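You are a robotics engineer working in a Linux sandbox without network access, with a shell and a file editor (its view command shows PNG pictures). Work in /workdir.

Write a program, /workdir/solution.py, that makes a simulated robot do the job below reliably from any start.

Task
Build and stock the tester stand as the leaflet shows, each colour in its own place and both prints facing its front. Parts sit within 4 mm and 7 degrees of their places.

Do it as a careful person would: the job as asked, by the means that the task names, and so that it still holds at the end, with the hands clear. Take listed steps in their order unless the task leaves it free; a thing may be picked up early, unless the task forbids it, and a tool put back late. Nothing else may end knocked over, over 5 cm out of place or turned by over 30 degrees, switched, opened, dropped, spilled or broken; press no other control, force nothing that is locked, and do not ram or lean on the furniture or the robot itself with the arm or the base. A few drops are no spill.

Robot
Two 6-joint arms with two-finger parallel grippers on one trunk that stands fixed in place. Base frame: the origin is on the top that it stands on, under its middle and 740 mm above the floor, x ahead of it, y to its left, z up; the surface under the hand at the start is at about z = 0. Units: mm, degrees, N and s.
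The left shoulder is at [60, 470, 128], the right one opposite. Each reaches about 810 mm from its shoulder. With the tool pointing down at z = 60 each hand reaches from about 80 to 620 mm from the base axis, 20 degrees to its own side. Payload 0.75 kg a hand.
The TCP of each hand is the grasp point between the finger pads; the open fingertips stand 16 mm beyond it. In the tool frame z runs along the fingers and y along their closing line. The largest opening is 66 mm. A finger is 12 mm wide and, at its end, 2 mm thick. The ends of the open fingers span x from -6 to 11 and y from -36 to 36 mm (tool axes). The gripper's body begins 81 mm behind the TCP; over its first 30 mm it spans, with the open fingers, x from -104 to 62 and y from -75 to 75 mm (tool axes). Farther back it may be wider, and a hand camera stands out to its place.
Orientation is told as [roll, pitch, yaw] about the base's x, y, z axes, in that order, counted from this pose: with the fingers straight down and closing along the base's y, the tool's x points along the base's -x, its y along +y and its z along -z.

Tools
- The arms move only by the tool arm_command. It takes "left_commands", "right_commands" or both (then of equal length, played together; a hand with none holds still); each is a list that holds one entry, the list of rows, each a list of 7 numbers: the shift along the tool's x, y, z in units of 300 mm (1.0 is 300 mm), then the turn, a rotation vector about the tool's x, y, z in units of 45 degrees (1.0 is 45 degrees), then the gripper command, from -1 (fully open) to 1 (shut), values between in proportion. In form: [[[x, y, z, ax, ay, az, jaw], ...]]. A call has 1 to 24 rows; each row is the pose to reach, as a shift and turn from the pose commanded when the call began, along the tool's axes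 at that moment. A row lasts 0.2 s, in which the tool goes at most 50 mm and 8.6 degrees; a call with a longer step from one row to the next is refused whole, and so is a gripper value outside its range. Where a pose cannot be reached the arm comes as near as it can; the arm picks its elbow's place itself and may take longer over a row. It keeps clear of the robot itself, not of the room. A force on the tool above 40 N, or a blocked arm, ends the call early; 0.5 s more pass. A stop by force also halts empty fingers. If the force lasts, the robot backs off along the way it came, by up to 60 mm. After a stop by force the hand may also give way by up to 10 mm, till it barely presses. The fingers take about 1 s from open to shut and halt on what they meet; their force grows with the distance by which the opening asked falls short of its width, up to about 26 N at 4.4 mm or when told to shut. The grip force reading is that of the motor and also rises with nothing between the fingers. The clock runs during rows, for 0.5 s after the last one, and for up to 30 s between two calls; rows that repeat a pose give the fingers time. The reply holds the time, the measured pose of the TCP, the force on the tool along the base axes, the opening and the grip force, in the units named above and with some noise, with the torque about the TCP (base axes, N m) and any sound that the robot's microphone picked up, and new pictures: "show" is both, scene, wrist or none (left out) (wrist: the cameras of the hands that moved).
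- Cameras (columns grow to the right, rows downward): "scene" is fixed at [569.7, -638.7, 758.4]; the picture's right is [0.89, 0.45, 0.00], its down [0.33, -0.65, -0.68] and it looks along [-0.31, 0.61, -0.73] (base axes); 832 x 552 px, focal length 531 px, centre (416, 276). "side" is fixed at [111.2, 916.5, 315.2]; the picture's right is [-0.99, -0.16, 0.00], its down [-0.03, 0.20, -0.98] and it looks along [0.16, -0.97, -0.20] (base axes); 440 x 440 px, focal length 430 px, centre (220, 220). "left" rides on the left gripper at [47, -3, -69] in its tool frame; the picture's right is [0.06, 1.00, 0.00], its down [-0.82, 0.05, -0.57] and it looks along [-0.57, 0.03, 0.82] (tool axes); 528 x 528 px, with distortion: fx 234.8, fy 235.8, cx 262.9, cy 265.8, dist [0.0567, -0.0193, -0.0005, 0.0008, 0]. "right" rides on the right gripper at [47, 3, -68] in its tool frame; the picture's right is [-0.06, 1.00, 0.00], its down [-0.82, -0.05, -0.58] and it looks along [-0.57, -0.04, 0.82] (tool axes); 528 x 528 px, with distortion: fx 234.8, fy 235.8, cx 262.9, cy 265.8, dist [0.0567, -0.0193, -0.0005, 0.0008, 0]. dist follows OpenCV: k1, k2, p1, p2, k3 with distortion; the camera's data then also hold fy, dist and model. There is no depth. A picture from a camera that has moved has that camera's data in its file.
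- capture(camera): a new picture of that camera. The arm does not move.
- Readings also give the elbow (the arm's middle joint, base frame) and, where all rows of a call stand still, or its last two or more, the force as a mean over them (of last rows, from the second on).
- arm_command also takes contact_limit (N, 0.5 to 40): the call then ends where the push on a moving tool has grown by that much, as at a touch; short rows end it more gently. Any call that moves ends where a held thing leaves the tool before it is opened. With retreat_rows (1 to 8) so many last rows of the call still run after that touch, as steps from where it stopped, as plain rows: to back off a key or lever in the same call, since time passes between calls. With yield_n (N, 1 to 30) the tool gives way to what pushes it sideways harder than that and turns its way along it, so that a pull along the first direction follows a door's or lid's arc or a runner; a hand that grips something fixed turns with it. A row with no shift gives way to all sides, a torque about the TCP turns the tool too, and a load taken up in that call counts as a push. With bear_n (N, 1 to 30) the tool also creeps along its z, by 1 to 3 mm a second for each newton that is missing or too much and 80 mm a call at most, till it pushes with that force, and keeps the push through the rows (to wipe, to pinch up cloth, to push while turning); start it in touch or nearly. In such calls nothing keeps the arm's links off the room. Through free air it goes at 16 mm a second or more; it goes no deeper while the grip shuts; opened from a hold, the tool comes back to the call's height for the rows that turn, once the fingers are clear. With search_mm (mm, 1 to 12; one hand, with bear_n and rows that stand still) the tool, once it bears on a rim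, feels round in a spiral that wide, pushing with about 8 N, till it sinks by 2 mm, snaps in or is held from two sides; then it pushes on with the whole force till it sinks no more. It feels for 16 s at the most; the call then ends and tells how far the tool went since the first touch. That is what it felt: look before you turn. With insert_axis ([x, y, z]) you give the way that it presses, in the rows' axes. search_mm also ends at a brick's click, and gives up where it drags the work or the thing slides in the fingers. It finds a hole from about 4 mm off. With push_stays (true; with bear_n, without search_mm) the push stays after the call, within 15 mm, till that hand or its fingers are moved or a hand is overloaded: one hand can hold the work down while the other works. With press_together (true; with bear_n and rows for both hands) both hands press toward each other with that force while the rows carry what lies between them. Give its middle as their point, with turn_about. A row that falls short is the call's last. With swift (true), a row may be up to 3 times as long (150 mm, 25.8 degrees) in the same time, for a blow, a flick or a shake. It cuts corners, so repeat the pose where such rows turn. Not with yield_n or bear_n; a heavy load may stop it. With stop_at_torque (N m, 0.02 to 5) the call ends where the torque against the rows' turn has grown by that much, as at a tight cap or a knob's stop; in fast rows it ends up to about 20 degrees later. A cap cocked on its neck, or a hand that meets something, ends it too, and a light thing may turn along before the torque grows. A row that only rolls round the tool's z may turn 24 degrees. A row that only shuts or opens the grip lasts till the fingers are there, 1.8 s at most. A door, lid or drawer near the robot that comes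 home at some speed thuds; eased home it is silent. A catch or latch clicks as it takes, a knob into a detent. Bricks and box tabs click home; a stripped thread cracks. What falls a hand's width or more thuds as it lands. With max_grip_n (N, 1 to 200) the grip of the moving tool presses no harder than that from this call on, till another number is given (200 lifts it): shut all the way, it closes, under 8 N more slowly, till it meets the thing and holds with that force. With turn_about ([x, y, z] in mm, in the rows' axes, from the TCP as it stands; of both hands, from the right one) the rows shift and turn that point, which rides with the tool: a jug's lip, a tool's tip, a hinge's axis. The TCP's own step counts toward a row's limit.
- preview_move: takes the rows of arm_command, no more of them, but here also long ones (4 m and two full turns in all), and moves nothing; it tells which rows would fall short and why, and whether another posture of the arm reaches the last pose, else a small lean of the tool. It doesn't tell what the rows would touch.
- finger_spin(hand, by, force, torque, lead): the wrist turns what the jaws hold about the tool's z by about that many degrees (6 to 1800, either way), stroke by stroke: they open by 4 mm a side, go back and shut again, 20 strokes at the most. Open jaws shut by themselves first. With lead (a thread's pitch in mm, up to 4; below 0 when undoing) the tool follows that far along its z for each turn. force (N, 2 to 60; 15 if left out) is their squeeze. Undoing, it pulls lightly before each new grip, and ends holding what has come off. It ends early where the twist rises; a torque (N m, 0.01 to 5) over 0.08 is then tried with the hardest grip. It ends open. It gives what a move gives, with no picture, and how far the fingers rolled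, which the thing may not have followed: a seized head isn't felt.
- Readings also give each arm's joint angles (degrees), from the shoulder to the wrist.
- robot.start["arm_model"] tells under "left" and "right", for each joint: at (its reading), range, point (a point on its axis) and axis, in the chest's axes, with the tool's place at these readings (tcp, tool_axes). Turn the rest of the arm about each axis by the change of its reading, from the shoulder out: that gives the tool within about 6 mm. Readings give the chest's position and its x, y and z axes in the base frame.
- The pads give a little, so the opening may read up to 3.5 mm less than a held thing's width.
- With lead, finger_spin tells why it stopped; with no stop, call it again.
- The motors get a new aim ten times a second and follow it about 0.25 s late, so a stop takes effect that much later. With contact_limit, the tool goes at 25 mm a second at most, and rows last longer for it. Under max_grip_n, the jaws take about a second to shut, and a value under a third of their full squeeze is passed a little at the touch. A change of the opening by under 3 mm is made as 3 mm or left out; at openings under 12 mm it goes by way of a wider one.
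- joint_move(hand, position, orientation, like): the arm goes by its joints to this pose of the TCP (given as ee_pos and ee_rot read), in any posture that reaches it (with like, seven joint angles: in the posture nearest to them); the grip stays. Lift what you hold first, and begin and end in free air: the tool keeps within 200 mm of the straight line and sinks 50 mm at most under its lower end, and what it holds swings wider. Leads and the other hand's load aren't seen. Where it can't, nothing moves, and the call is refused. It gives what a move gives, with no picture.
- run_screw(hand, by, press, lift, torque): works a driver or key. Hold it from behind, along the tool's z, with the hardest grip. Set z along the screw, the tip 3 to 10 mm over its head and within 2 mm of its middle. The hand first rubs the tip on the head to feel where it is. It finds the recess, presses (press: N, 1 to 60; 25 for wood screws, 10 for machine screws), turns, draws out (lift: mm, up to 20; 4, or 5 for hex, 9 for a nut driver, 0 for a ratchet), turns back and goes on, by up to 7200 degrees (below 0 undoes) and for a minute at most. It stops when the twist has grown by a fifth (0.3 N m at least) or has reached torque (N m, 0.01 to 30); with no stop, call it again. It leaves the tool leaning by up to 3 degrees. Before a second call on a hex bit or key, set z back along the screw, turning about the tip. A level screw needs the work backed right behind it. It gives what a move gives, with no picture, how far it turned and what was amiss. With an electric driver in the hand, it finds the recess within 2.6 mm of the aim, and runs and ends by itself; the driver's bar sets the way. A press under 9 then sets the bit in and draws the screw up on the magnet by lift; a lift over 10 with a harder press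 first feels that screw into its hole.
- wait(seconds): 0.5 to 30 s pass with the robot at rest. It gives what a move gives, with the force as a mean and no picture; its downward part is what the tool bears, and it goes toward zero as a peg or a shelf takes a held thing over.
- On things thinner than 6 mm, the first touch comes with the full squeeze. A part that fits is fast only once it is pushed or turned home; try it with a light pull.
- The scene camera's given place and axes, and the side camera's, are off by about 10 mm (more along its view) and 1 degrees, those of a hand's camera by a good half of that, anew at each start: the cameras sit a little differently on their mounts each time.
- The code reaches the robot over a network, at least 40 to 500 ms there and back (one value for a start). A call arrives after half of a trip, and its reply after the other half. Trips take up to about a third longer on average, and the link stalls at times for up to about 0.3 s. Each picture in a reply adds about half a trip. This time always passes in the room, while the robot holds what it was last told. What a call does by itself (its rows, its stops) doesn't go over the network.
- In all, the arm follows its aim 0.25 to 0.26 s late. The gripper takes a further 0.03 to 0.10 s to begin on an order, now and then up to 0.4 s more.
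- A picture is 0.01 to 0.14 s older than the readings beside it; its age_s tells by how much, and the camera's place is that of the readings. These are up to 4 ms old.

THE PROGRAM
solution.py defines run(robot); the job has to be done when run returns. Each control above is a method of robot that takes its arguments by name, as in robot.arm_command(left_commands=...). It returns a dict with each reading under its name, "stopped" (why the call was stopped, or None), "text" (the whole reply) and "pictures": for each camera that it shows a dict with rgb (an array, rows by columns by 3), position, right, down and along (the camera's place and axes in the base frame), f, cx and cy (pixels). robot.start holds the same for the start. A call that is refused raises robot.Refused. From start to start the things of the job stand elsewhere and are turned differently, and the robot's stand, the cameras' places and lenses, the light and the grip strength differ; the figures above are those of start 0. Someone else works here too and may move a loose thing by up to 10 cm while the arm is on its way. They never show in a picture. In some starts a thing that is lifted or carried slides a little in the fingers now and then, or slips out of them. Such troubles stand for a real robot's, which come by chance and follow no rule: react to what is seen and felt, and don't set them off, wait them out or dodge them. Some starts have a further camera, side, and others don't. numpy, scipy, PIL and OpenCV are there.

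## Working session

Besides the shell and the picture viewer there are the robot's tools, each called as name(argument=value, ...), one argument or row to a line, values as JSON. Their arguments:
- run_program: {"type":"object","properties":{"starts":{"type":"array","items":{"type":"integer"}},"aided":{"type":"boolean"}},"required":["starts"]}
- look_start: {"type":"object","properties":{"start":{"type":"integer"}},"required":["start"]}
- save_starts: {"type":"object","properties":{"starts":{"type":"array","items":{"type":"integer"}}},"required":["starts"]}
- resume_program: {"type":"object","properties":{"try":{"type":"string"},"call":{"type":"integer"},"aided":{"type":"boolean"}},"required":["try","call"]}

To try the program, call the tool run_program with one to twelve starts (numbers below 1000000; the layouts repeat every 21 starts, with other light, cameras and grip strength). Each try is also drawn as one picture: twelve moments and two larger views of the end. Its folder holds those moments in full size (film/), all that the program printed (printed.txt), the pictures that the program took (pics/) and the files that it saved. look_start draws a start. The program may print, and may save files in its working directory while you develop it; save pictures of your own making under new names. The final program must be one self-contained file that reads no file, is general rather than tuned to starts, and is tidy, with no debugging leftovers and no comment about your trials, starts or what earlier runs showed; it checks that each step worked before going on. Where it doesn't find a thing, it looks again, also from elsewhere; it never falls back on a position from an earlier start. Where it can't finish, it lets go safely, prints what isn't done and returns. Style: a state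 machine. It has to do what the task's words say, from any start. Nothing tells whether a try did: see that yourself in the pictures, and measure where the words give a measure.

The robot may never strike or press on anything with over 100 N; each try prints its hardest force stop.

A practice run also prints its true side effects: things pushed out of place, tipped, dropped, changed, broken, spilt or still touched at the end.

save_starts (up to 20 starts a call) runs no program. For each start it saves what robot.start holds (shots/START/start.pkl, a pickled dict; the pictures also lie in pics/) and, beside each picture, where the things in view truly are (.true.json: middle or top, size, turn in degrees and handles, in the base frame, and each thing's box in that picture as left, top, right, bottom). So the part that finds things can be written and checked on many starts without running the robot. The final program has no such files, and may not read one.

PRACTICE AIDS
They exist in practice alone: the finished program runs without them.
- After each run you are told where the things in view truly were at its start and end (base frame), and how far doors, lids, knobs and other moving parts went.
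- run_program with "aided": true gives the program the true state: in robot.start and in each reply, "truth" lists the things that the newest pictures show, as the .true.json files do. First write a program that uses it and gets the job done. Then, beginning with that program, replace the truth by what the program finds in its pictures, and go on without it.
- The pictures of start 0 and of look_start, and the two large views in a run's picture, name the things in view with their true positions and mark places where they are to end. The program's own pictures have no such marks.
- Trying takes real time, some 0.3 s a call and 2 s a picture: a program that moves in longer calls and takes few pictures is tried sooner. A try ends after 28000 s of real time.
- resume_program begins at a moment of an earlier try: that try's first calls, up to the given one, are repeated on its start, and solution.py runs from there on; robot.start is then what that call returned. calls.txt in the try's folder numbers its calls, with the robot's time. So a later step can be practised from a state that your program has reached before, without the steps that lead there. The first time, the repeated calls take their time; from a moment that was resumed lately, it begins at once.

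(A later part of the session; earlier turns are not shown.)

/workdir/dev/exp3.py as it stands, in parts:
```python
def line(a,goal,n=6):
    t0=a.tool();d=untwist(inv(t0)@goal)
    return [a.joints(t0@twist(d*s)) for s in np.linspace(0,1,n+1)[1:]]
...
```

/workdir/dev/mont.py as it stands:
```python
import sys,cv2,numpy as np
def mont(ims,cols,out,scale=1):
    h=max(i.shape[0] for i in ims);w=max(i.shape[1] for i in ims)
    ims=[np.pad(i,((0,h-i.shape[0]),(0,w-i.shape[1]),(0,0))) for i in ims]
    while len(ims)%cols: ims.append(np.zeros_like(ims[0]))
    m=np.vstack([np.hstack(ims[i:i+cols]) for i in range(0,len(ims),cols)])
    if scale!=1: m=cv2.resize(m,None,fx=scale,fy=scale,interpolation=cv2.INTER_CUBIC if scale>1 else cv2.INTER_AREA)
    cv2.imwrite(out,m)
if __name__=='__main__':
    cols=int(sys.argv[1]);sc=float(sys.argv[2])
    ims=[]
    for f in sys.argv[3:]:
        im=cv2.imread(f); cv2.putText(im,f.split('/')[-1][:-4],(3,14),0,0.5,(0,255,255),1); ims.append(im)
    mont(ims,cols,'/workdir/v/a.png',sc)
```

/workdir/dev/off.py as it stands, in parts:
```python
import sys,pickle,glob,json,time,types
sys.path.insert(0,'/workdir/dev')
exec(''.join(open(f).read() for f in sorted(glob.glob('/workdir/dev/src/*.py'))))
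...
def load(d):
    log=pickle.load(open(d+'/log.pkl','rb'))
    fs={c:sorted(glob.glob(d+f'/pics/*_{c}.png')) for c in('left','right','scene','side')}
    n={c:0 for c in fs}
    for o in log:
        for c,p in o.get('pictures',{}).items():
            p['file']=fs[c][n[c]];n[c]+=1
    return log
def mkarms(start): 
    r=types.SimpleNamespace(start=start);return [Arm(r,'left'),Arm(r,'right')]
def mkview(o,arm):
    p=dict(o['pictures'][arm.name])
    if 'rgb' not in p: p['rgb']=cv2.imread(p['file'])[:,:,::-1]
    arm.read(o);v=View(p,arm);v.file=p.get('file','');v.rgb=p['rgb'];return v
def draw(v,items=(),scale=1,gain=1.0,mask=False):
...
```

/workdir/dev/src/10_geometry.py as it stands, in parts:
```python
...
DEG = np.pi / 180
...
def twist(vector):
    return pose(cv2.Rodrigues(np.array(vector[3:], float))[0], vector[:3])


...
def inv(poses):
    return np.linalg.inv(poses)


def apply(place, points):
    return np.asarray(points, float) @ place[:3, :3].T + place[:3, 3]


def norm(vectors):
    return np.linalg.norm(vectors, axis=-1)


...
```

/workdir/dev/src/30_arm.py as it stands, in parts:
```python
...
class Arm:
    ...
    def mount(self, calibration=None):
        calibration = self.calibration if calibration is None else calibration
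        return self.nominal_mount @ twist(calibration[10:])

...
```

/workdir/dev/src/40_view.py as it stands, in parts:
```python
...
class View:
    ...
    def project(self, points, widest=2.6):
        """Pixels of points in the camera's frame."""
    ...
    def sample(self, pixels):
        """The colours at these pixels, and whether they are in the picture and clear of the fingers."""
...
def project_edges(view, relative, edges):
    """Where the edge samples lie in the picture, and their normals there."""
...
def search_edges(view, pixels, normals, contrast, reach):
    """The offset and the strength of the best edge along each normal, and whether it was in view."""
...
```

View /workdir/v/a.png

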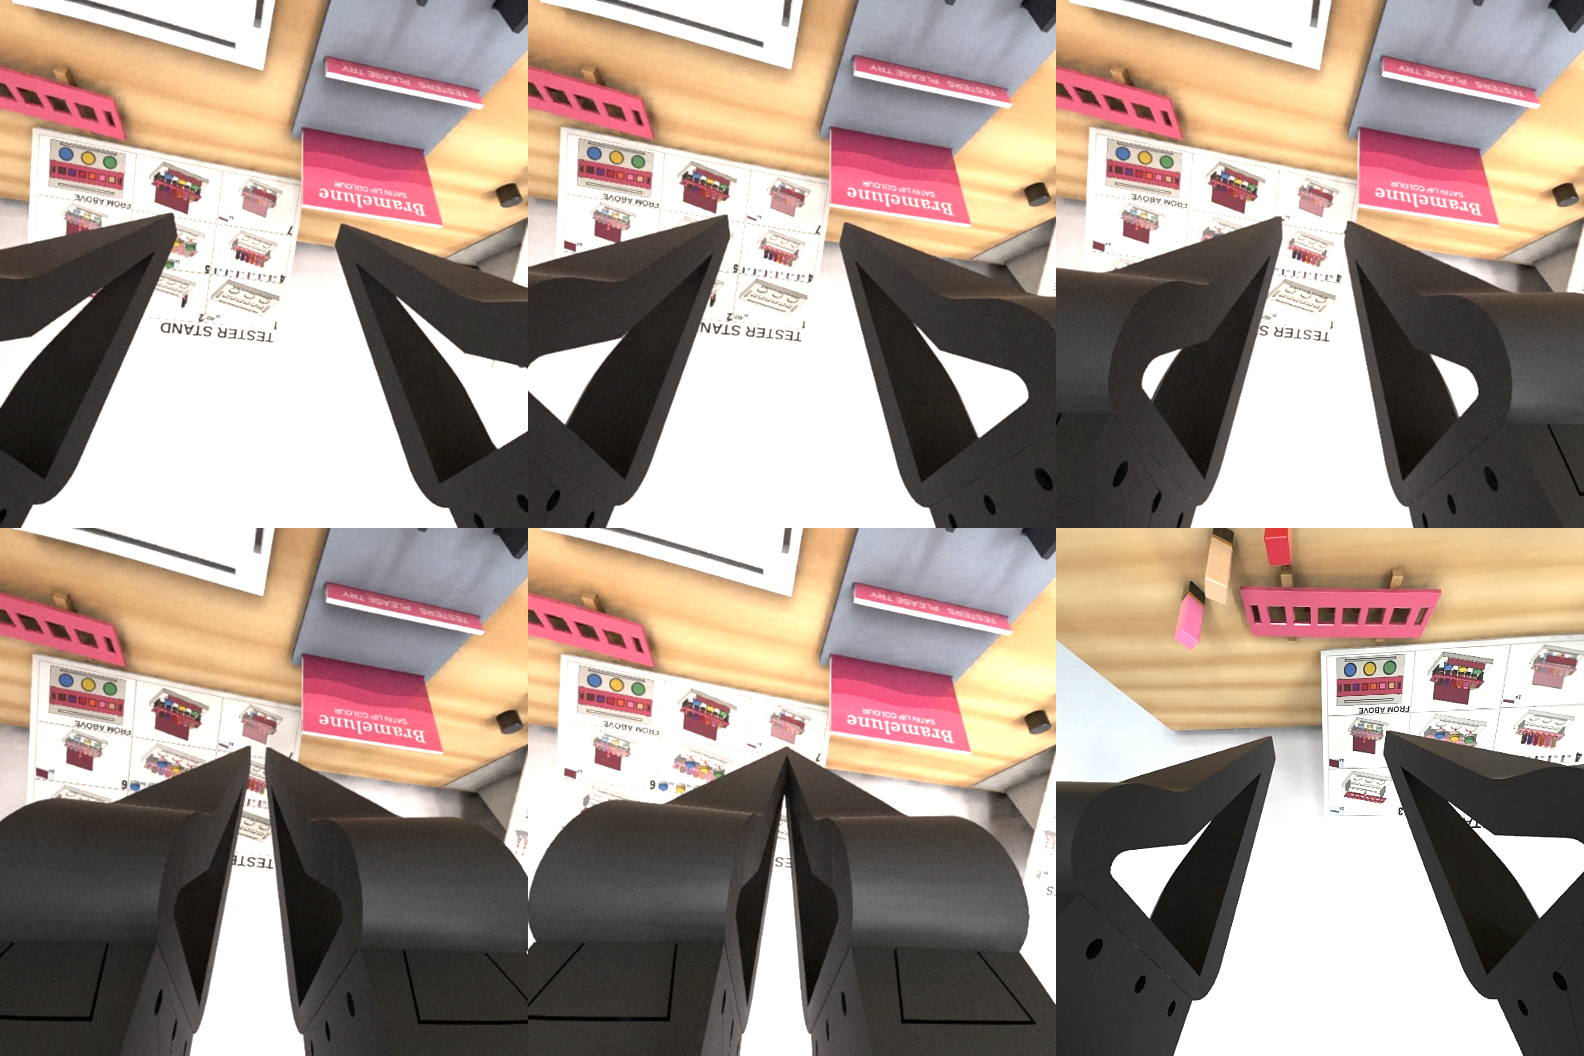

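View /workdir/v/b.png

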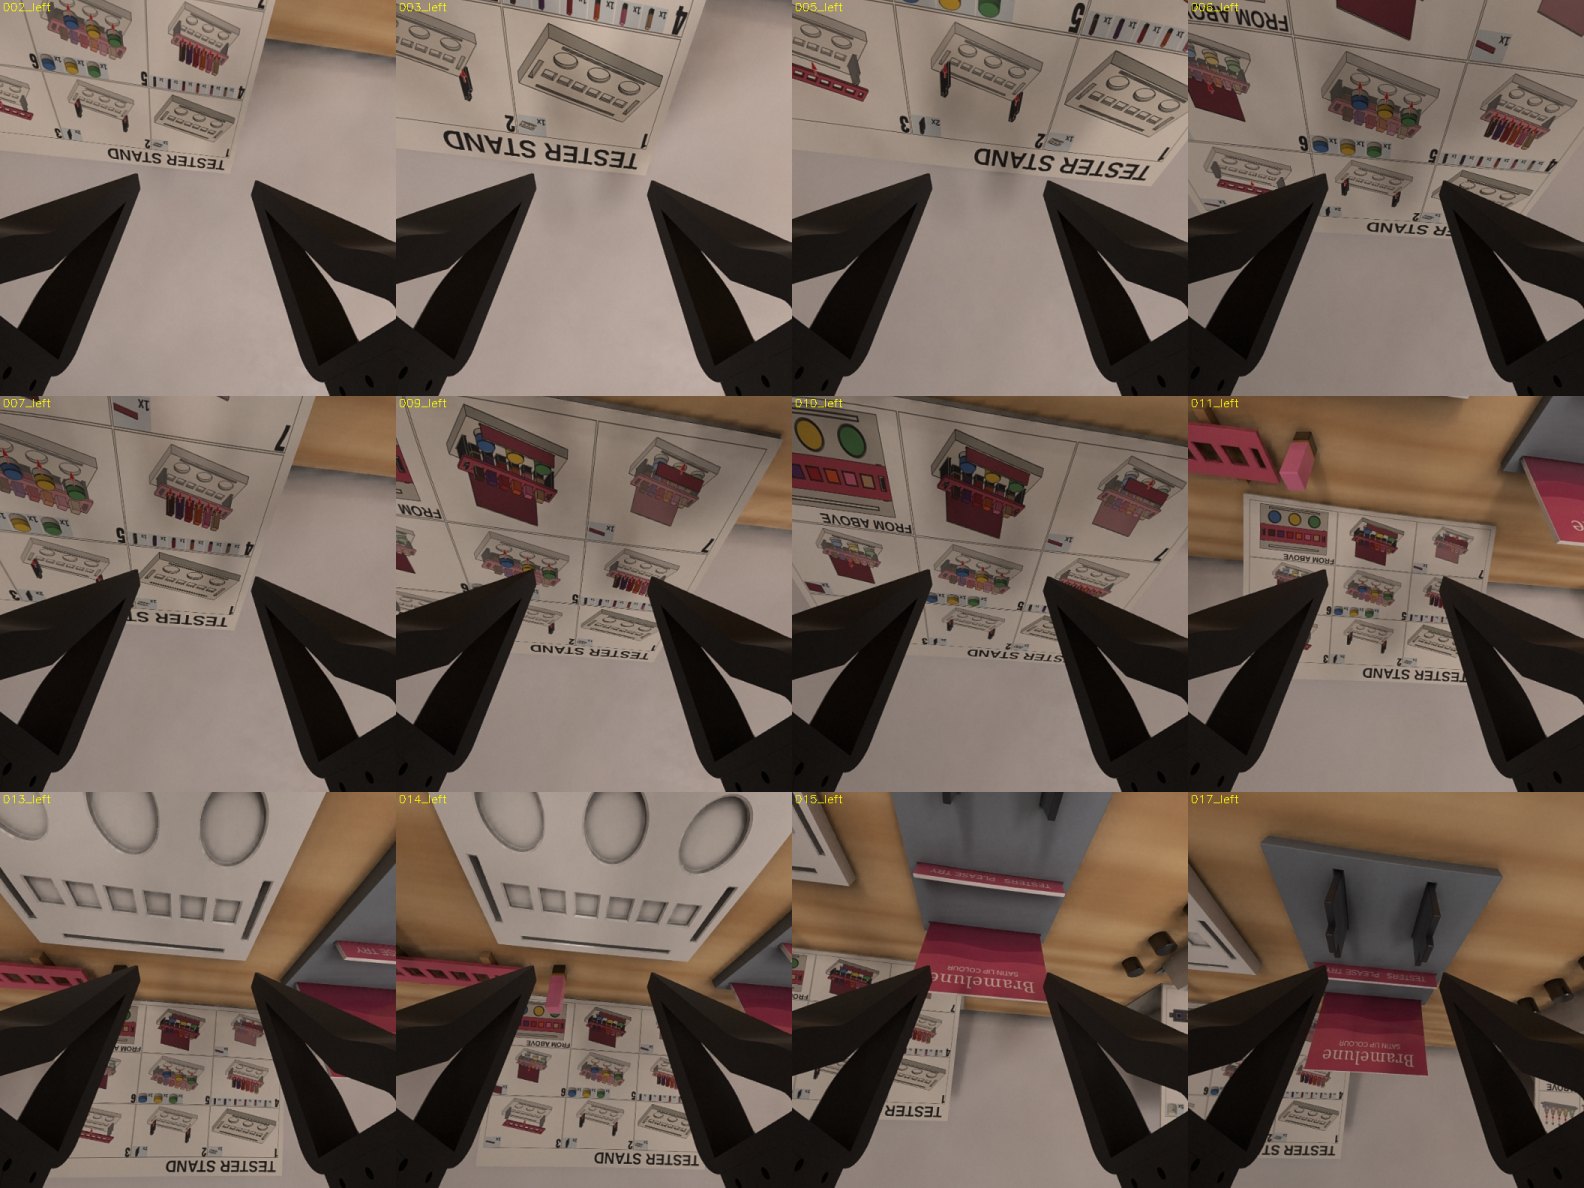

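```bash
cd /workdir; cat > /tmp/a.py <<'E'
import sys; sys.path.insert(0,'/workdir/dev')
from off import *
ims=[]
for f in ('206','208'):
    im=cv2.imread(f'runs/005_start17/pics/{f}_right.png')[180:,:]
    im=(255*(im/255.)**0.45).astype('u1')
    im=cv2.resize(im,None,fx=2.5,fy=2.5,interpolation=cv2.INTER_CUBIC)
    for x in range(0,528,50): cv2.line(im,(int((x+.5)*2.5),0),(int((x+.5)*2.5),8),(0,0,255));cv2.putText(im,str(x),(int(x*2.5),20),0,.4,(0,0,255))
    for y in range(200,528,50): cv2.line(im,(0,int((y-180+.5)*2.5)),(8,int((y-180+.5)*2.5)),(0,0,255));cv2.putText(im,str(y),(10,int((y-180)*2.5)),0,.4,(0,0,255))
    ims.append(im)
mont(ims,1,'v/a.png',1)
E
python3 /tmp/a.py; python3 dev/mont.py 3 1 $(ls runs/006_start34/pics/*_right.png | sed -n '21,26p'); cp v/a.png v/b.png; python3 /tmp/a.py
```

```text
(no output)
```

View /workdir/v/a.png

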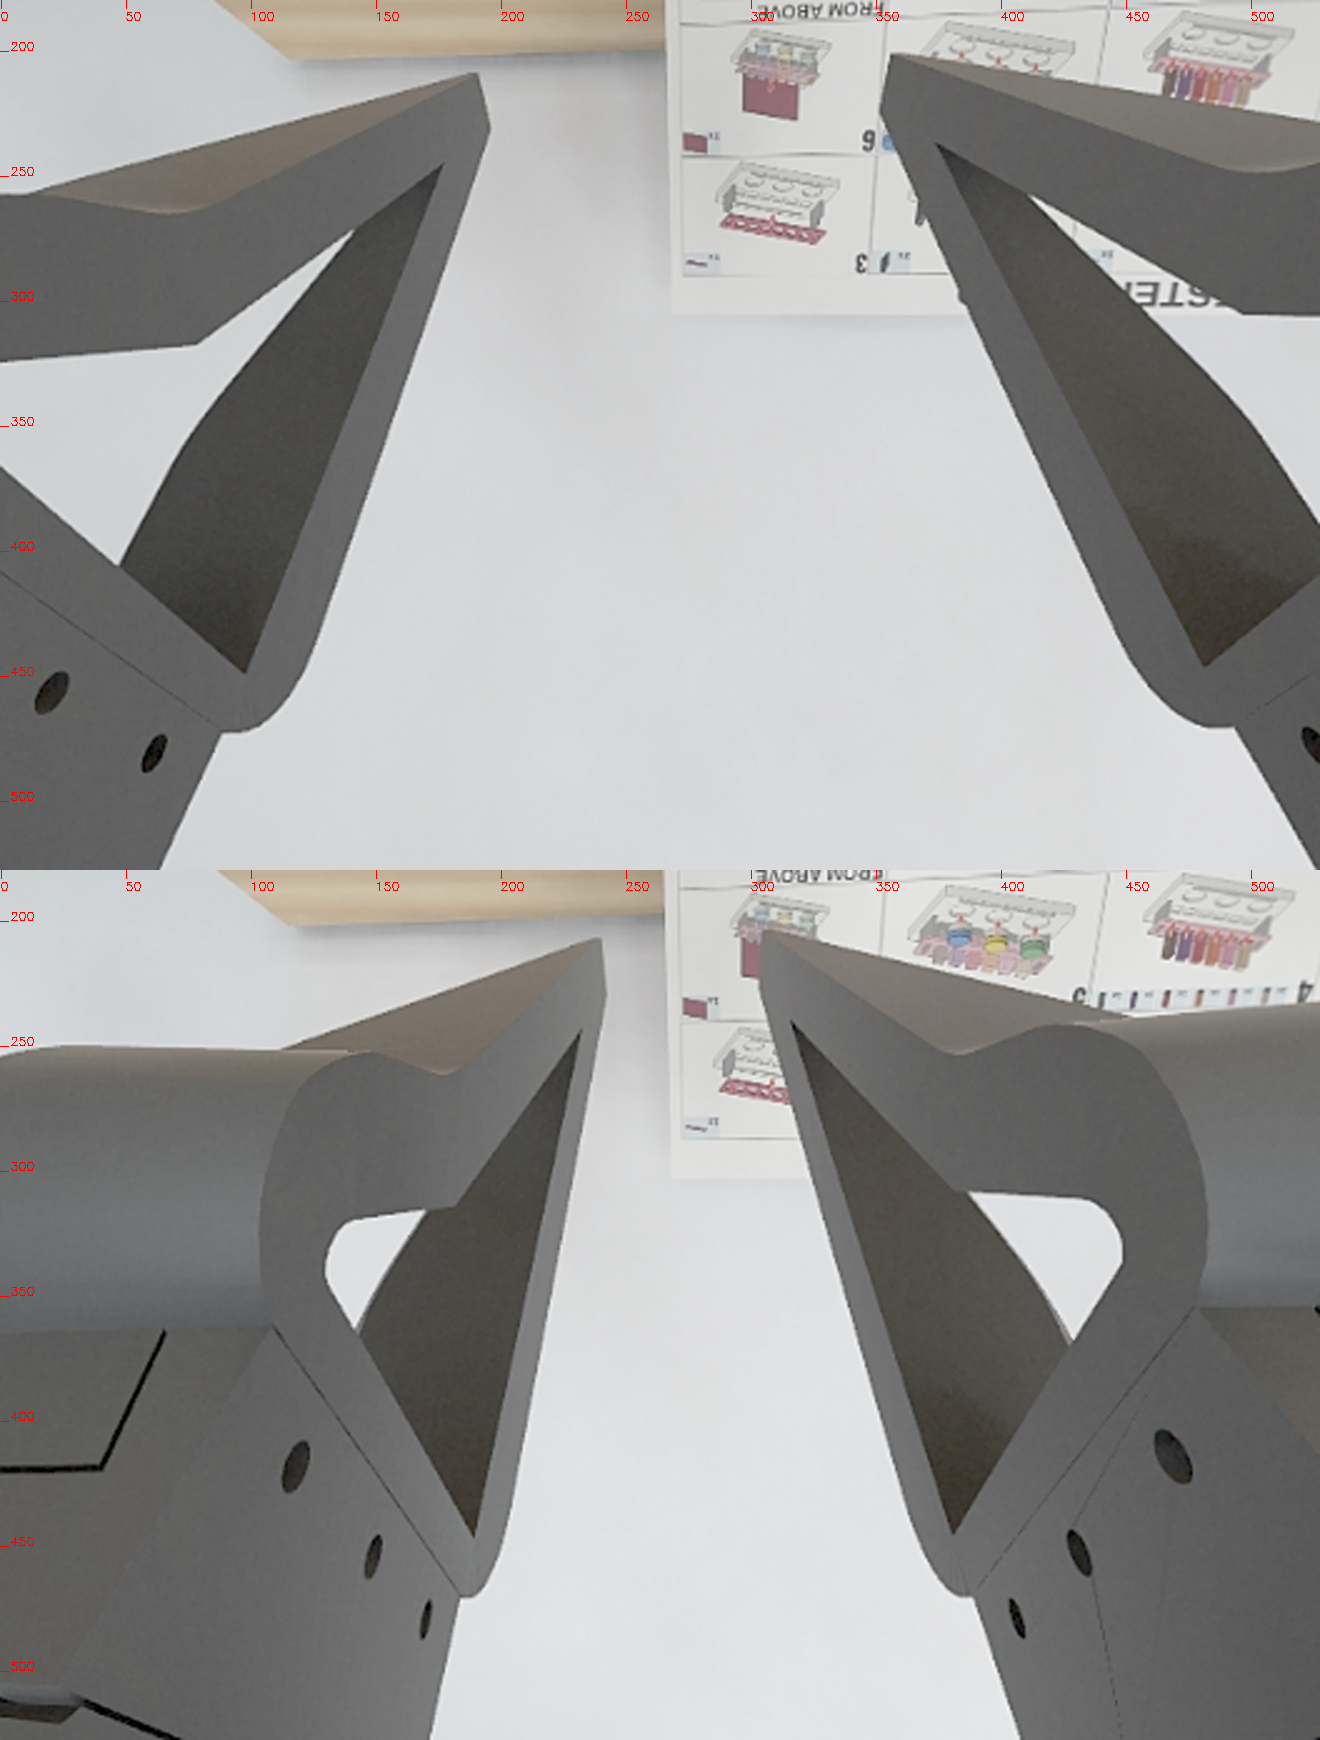

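```bash
cd /workdir; ls /tmp/cals.pkl || python3 dev/t_cal.py; cat > /tmp/a.py <<'E'
import sys; sys.path.insert(0,'/workdir/dev')
from off import *
log=load('runs/005_start17');arms=mkarms(log[0]);cals,P=pickle.load(open('/tmp/cals.pkl','rb'))['runs/005_start17']
a=arms[1];a.calibration=cals[1]
v=mkview([o for o in log if o['tag']=='fing' and 'right' in o['pictures']][0],a)
obs={'A':[(476,73),(892,55),(601,938),(762,930)],'B':[(490,128),(881,112),(606,992),(759,985)],'C':[(443,162),(936,142),(582,1028),(791,1019)],'D':[(246,673),(1204,666),(474,1537),(953,1534)],'E':[(310,655),(1125,655),(500,1540),(915,1545)],'F':[(221,733),(1234,726),(461,1597),(973,1596)],'G':[(197,344),(1242,314),(456,1206),(955,1190)],'H':[(180,213),(1258,172),(445,1075),(958,1054)],'I':[None,None,(365,1052),(1060,1024)],'J':[None,None,(274,1326),(1197,1307)],'h1':[(52,692),None,(296,1466),(1173,1456)],'h2':[(154,752),None,(373,1557),(1079,1553)]}
cfg=[(66.1,-1,0),(66.1,1,0),(26.1,-1,870),(26.1,1,870)]
K=list(obs)
M0=a.mount();print(M0)
def res(x):
    M=M0@twist(x[:6]);r=list(x[:6]/np.array([.5,.5,.5,.003,.003,.003])*0.1)
    for i,k in enumerate(K):
        p=x[6+3*i:9+3*i]
        for o,(g,s,oy) in zip(obs[k],cfg):
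            if o is None: continue
            u=(np.array([o[0],o[1]-oy])+.5)/2.5-.5+[0,180]
            r+=list(v.project(apply(inv(M),(p+[0,g/2,0])*[1,s,1]))-u)
        if k in'IJ': r.append((p[1]-3)*.1)
    return np.array(r)
s=least_squares(res,np.r_[np.zeros(6),np.tile([0,0,-10.],len(K))])
print(s.x[:3],s.x[3:6]/DEG,np.abs(s.fun).max(),s.fun.std())
for i,k in enumerate(K): print(k,s.x[6+3*i:9+3*i])
E
python3 /tmp/a.py
```

```text
/tmp/cals.pkl
[[ -0.06  -0.81  -0.58  43.7 ]
 [  1.    -0.05  -0.04  -0.33]
 [  0.01  -0.58   0.82 -76.2 ]
 [  0.     0.     0.     1.  ]]
[-1.87  0.09  0.08] [ 0.04  1.12 -0.31] 22.074638811799332 3.7451355825388437
A [ 9.22 -0.47 13.07]
B [-0.57 -0.27 13.77]
C [ 2.42  1.73 -2.95]
D [-17.79   7.48 -56.16]
E [-29.71   8.32 -52.01]
F [-19.05   7.87 -59.81]
G [ 10.32   6.01 -44.11]
H [ 19.5    5.86 -39.57]
I [ 24.95   7.98 -45.01]
J [ 16.36  10.2  -58.  ]
h1 [-11.63  22.37 -54.77]
h2 [-23.47  18.45 -56.88]
```

```bash
cd /workdir; cat >> /tmp/a.py <<'E'
r=s.fun[6:];i=0
for k in K:
    n=2*sum(o is not None for o in obs[k])+(k in 'IJ');print(k,r[i:i+n]);i+=n
E
python3 /tmp/a.py | tail -12
```

```text
A [-1.13  0.29 -0.77 -0.58 -0.57  0.17 -0.92  0.27]
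B [-1.34  0.   -0.94 -0.76 -0.46  0.44 -0.84  0.46]
C [-0.89  0.56 -0.58 -0.14 -0.49 -0.11 -0.78 -0.18]
D [ 1.01  2.58  0.23 -2.81  1.9   1.32  2.33 -1.22]
E [ 1.29  7.51  0.27  0.72  2.15 -1.52  2.75 -6.81]
F [ 1.86  2.54  0.8  -2.8   2.07  1.61  2.7  -1.56]
G [-0.03  1.57 -0.31 -1.25  1.03  0.13  1.15 -0.45]
H [-1.48  1.05 -1.32 -0.64  1.09 -0.06  0.92 -0.28]
I [ 0.06  0.44  0.01 -0.43  0.5 ]
J [ 0.13  1.64  0.01 -1.58  0.72]
h1 [ -1.68 -22.07  -3.45  12.81  -4.66   8.9 ]
h2 [ -0.82 -14.16  -1.22   8.82  -1.84   5.05]
```

```bash
cd /workdir; sed -i "s/^K=list(obs)/K=[k for k in obs if k not in ('h1','h2','E')]/; s/np.array(\[.5,.5,.5,.003,.003,.003\])\*0.1/np.array([5,5,5,.03,.03,.03])*0.1/" /tmp/a.py; python3 /tmp/a.py
```

```text
[[ -0.06  -0.81  -0.58  43.7 ]
 [  1.    -0.05  -0.04  -0.33]
 [  0.01  -0.58   0.82 -76.2 ]
 [  0.     0.     0.     1.  ]]
[-1.15  0.05  0.05] [-0.    0.56 -0.65] 1.2654225176210758 0.3289256747745805
A [ 8.91 -0.29 13.87]
B [-0.98 -0.08 14.62]
C [ 2.18  1.86 -2.51]
D [-17.5    7.33 -56.24]
F [-18.68   7.69 -59.89]
G [ 10.36   5.98 -44.12]
H [ 19.51   5.86 -39.53]
I [ 27.46   5.15 -49.17]
J [ 21.09   6.18 -61.12]
A [ 0.17 -0.04  0.11 -0.34  0.07  0.04  0.12  0.33]
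B [-0.1  -0.38 -0.11 -0.45  0.16  0.28  0.18  0.55]
C [ 0.05  0.03  0.08  0.31 -0.17 -0.34 -0.17 -0.01]
D [ 0.11  0.08  0.03 -0.23  0.43  0.05  0.47  0.07]
F [ 0.76 -0.27  0.53  0.11  0.42  0.16  0.55 -0.07]
G [-0.18 -0.06 -0.1   0.37 -0.22 -0.64 -0.23  0.33]
H [-1.27 -0.18 -0.92  0.54 -0.05 -0.63 -0.19  0.3 ]
I [ 0.01 -0.29  0.03  0.28  0.22]
J [ 0.02 -0.19  0.02  0.18  0.32]
```

```bash
cd /workdir; cat > dev/t_fing.py <<'E'
from off import *
cals=pickle.load(open('/tmp/cals.pkl','rb'))
sets=[]
for d in cals:
    log=load(d);arms=mkarms(log[0])
    for a,c in zip(arms,cals[d][0]):
        a.calibration=c
        vs=[mkview(o,a) for o in log if o['tag']=='fing' and a.name in o['pictures']]
        sets.append((d,a,[v for v in vs if v.gap>3]))
# params: A(x,y,z) B(x,y,z) E(x,y) A2(x,y) K(x,y)
p0=np.array([8.9,-.3,13.9,-1,-.1,14.6,-26,6.5,9,1.5,19,22.])
def lines(p):
    return [(p[0:3],p[3:6],(0,0,-1),6),(p[3:6],np.r_[p[6:8],-42],(1,0,0),30),(np.r_[p[8:10],13.9],np.r_[p[10:12],-25],(-1,-1,0),20)]
def edges(p,gap):
    out=[]
    for s in(-1,1):
        for a,b,i,n in lines(p):
            a,b=(a+[0,gap/2,0])*[1,s,1],(b+[0,gap/2,0])*[1,s,1]
            t=np.linspace(.12,.92,n)[:,None]
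            out.append(np.hstack([a+t*(b-a),np.tile(np.r_[(b-a)/norm(b-a),np.array(i)*[1,s,1],DARK,1],(n,1))]))
    return np.vstack(out)
def coarse(v,p):
    e=edges(p,v.gap);M=v.arm.nominal_mount
    px,n=project_edges(v,inv(M),e)
    g=np.stack(np.meshgrid(np.arange(-14,15,1.5),np.arange(-14,15,1.5),np.arange(-26,27,2.)),-1).reshape(-1,3)
    u=v.project(apply(inv(M),e[:,:3])[None]-g[:,None])
    L=lambda u:np.log(v.sample(u)[0].sum(-1)+30)
    s=np.clip(L(u-4*n)-L(u+4*n),-.3,.6).mean(1)
    return np.r_[g[s.argmax()],0,0,0],s.max()
X=[]
for d,a,vs in sets:
    x,s=coarse(vs[0],p0);print(d,a.name,x[:3],s,a.calibration[10:13],a.calibration[13:]/DEG);X.append(x)
X=np.array(X);p=p0.copy()
good=[0,2,3,4]
for reach in(14,10,6,4,3,2,2):
    T=[]
    for (d,a,vs),x in zip(sets,X):
        for v in vs:
            v.usable[:]=1
            e=edges(p,v.gap);px,n=project_edges(v,inv(a.nominal_mount@twist(x)),e)
            o,s,ok=search_edges(v,px,n,e[:,9:12],reach)
            T.append((px+o[:,None]*n,n,(ok&(s>5))*1.))
    def res(z):
        p=z[:12];X=z[12:].reshape(-1,6);r=[];k=0
        for i,((d,a,vs),x) in enumerate(zip(sets,X)):
            for v in vs:
                t,n,w=T[k];k+=1
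                m=((v.project(apply(inv(a.nominal_mount@twist(x)),edges(p,v.gap)[:,:3]))-t)*n).sum(1)*w
                r.append(m/(1+(m/max(.5,reach/4))**2)**.25)
            r.append(x/np.array([5,5,12,.01,.01,.01])*.3)
            if i in good: r.append((x-a.calibration[10:])[:3]/1.0*.3)
        r.append((p-p0)*.01)
        return np.concatenate(r)
    s=least_squares(res,np.r_[p,X.ravel()],x_scale='jac');p=s.x[:12];X=s.x[12:].reshape(-1,6);print(reach,s.fun.std(),p)
for (d,a,vs),x in zip(sets,X): print(d,a.name,x[:3],x[3:]/DEG,'cal',a.calibration[10:13],a.calibration[13:]/DEG)
ims=[]
for i in(1,3,5):
    d,a,vs=sets[i]
    for v in(vs[0],vs[2]): ims.append(draw(v,[(lambda eye:edges(p,v.gap),np.eye(4),a.nominal_mount@twist(X[i]))],gain=1.5))
mont(ims,3,'v/a.png')
E
python3 dev/t_fing.py
```

```text
runs/005_start13 left [ 1.  -6.5 -8. ] 0.5804407 [ 0.5  -5.17 -9.48] [-0.81 -0.01 -0.18]
runs/005_start13 right [ 1.  -3.5 24. ] 0.48884276 [-1.64  9.98 -3.07] [1.34 0.5  0.5 ]
runs/005_start17 left [ 2.5 -0.5  0. ] 0.5243002 [ 0.27  1.84 -3.37] [-0.57  0.64  0.23]
runs/005_start17 right [-2.  4.  0.] 0.5316734 [-2.32  6.67 -4.61] [-0.32 -0.44 -0.18]
runs/006_start34 left [ 1.  -6.5 -4. ] 0.56925374 [  0.5   -1.87 -10.29] [ 0.28 -0.33 -0.4 ]
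runs/006_start34 right [ 2.5 -8.  12. ] 0.5208476 [ 1.52 -2.84  7.46] [0.89 0.25 0.24]
14 0.6397709378403058 [  7.83  -0.54  17.57  -1.66   0.07  16.6  -23.12   6.06   9.59   3.7   16.7   21.  ]
10 0.4849912224023814 [ 53.45  -3.49  19.17  -1.42  -0.07  14.74 -22.4    5.81   8.76   2.09  16.43  19.39]
6 0.44220675415039795 [-142.11    9.54   17.78   -1.81    0.12   13.7   -22.43    5.85    9.03    2.35   16.61   19.62]
4 0.29500813998159764 [ 85.24  -7.05   6.07  -1.43  -0.01  15.01 -22.37   5.8    8.84   2.25  16.47  19.53]
3 0.25650826674562915 [ 83.4   -6.46   7.81  -1.56   0.04  14.67 -22.4    5.81   8.88   2.32  16.51  19.57]
2 0.21272810766216335 [ 40.9   -2.38  13.22  -1.5    0.02  14.68 -22.41   5.82   8.89   2.24  16.48  19.57]
2 0.2169985040512964 [ 17.49  -0.85  13.04  -1.41   0.01  15.11 -22.39   5.81   8.9    2.32  16.53  19.58]
runs/005_start13 left [ 0.18 -5.17 -9.31] [-0.63  0.19 -0.28] cal [ 0.5  -5.17 -9.48] [-0.81 -0.01 -0.18]
runs/005_start13 right [ 0.96 -0.79 18.8 ] [-0.28  0.12  0.23] cal [-1.64  9.98 -3.07] [1.34 0.5  0.5 ]
runs/005_start17 left [ 0.16  1.99 -3.32] [-0.29  0.96 -0.22] cal [ 0.27  1.84 -3.37] [-0.57  0.64  0.23]
runs/005_start17 right [-2.95  6.87 -4.94] [-0.2  -0.14 -0.76] cal [-2.32  6.67 -4.61] [-0.32 -0.44 -0.18]
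runs/006_start34 left [  0.39  -2.13 -10.04] [ 0.44 -0.25 -0.39] cal [  0.5   -1.87 -10.29] [ 0.28 -0.33 -0.4 ]
runs/006_start34 right [ 2.03 -4.05  7.6 ] [0.93 0.17 0.14] cal [ 1.52 -2.84  7.46] [0.89 0.25 0.24]
```

View /workdir/v/a.png

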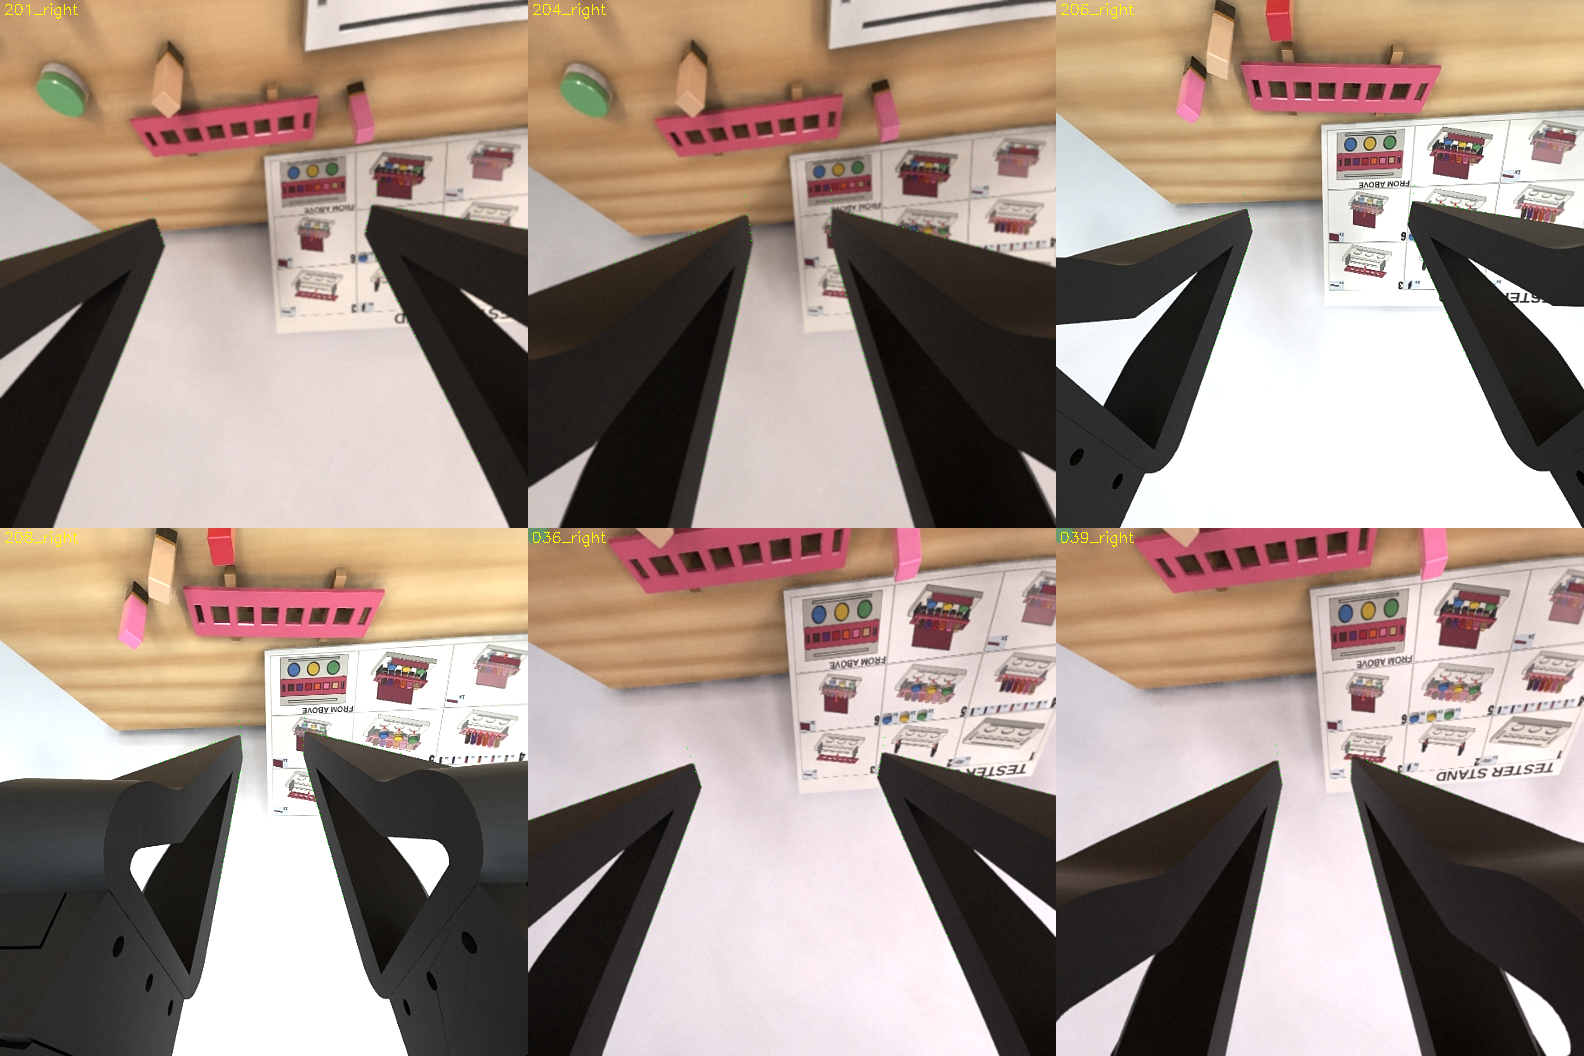

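```bash
cd /workdir
cat > /tmp/a.py <<'E'
import json,glob,collections
for n in range(21):
    T={}
    for f in glob.glob(f'shots/{n}/pics/*.true.json'):
        for t in json.load(open(f))['things']: T[(t['name'],tuple(t['centre']))]=t
    s=''
    for (k,c),t in sorted(T.items()):
        if 'lipstick' in k and 'deck' not in k or 'pot' in k or 'panel' in k or 'strip' in k or 'rest' in k: continue
        s+=f" | {k} {c[0]:.0f},{c[1]:.0f} y{t['yaw']:.0f}"+(f" {t['size']}" if n==0 else '')
    print(n,len(T),s)
E
python3 /tmp/a.py; cat runs/008_start13/calls.txt | head -5; ls runs/008_start13 runs/008_start13/film
```

```text
0 16  | header card 431,300 y-90 [170.0, 4.0, 135.0] | lipstick deck 430,-257 y-105 [232.0, 56.0, 6.0] | tester plinth 319,80 y166 [232.0, 154.0, 22.0]
1 16  | header card 331,300 y-90 | leaflet 538,-24 y-89 | lipstick deck 361,-197 y-89 | tester plinth 275,40 y-13
2 16  | header card 431,300 y-90 | lipstick deck 438,-210 y-91 | tester plinth 329,58 y-94
3 16  | header card 431,250 y-90 | lipstick deck 454,-267 y-85 | tester plinth 360,-1 y-19
4 16  | header card 381,300 y-90 | leaflet 574,24 y-87 | lipstick deck 375,-210 y-88 | tester plinth 161,20 y82
5 16  | gold pump 409,560 y-90 | header card 431,200 y-90 | lipstick deck 375,-333 y-95 | tester plinth 311,-60 y-90
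6 16  | header card 431,200 y-90 | lipstick deck 450,-330 y-86 | tester plinth 308,-66 y-86
7 16  | header card 431,300 y-90 | leaflet 606,-37 y-91 | lipstick deck 451,-195 y-90 | tester plinth 237,27 y119
8 16  | header card 431,200 y-90 | lipstick deck 451,-295 y-90 | tester plinth 360,-19 y-13
9 16  | header card 331,300 y-90 | leaflet 527,40 y-90 | lipstick deck 365,-192 y-85 | tester plinth 221,67 y16
10 16  | header card 431,300 y-90 | lipstick deck 451,-193 y-80 | tester plinth 320,59 y-91
11 16  | header card 331,300 y-90 | lipstick deck 357,-201 y-88 | tester plinth 271,98 y-4
12 16  | header card 431,300 y-90 | lipstick deck 466,-207 y-90 | tester plinth 257,34 y14
13 16  | header card 431,300 y-90 | leaflet 631,52 y-91 | lipstick deck 468,-201 y-90 | tester plinth 313,9 y-90
14 16  | header card 331,300 y-90 | lipstick deck 339,-198 y-85 | tester plinth 213,106 y179
15 16  | header card 381,250 y-90 | lipstick deck 382,-248 y-85 | tester plinth 182,-24 y-70
16 16  | header card 431,250 y-90 | lipstick deck 428,-225 y-94 | tester plinth 288,5 y-87
17 16  | header card 431,300 y-90 | leaflet 621,41 y-91 | lipstick deck 460,-141 y-95 | tester plinth 292,41 y-92
18 16  | header card 431,300 y-90 | lipstick deck 443,-190 y-94 | tester plinth 311,40 y-90
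19 16  | header card 381,300 y-90 | lipstick deck 409,-214 y-78 | tester plinth 258,54 y93
20 16  | gold pump 407,610 y-90 | header card 381,250 y-90 | lipstick deck 401,-245 y-90 | tester plinth 363,11 y-86
1 1.6 s arm_command
2 2.4 s arm_command
3 3.1 s arm_command
4 3.9 s arm_command
5 4.6 s arm_command
runs/008_start13:
calls.txt
film
film.png
pics
printed.txt
solution.py

runs/008_start13/film:
00_0s.png
01_16s.png
02_32s.png
03_48s.png
04_64s.png
05_80s.png
06_101s.png
07_120s.png
08_141s.png
09_165s.png
10_195s.png
11_225s.png
```

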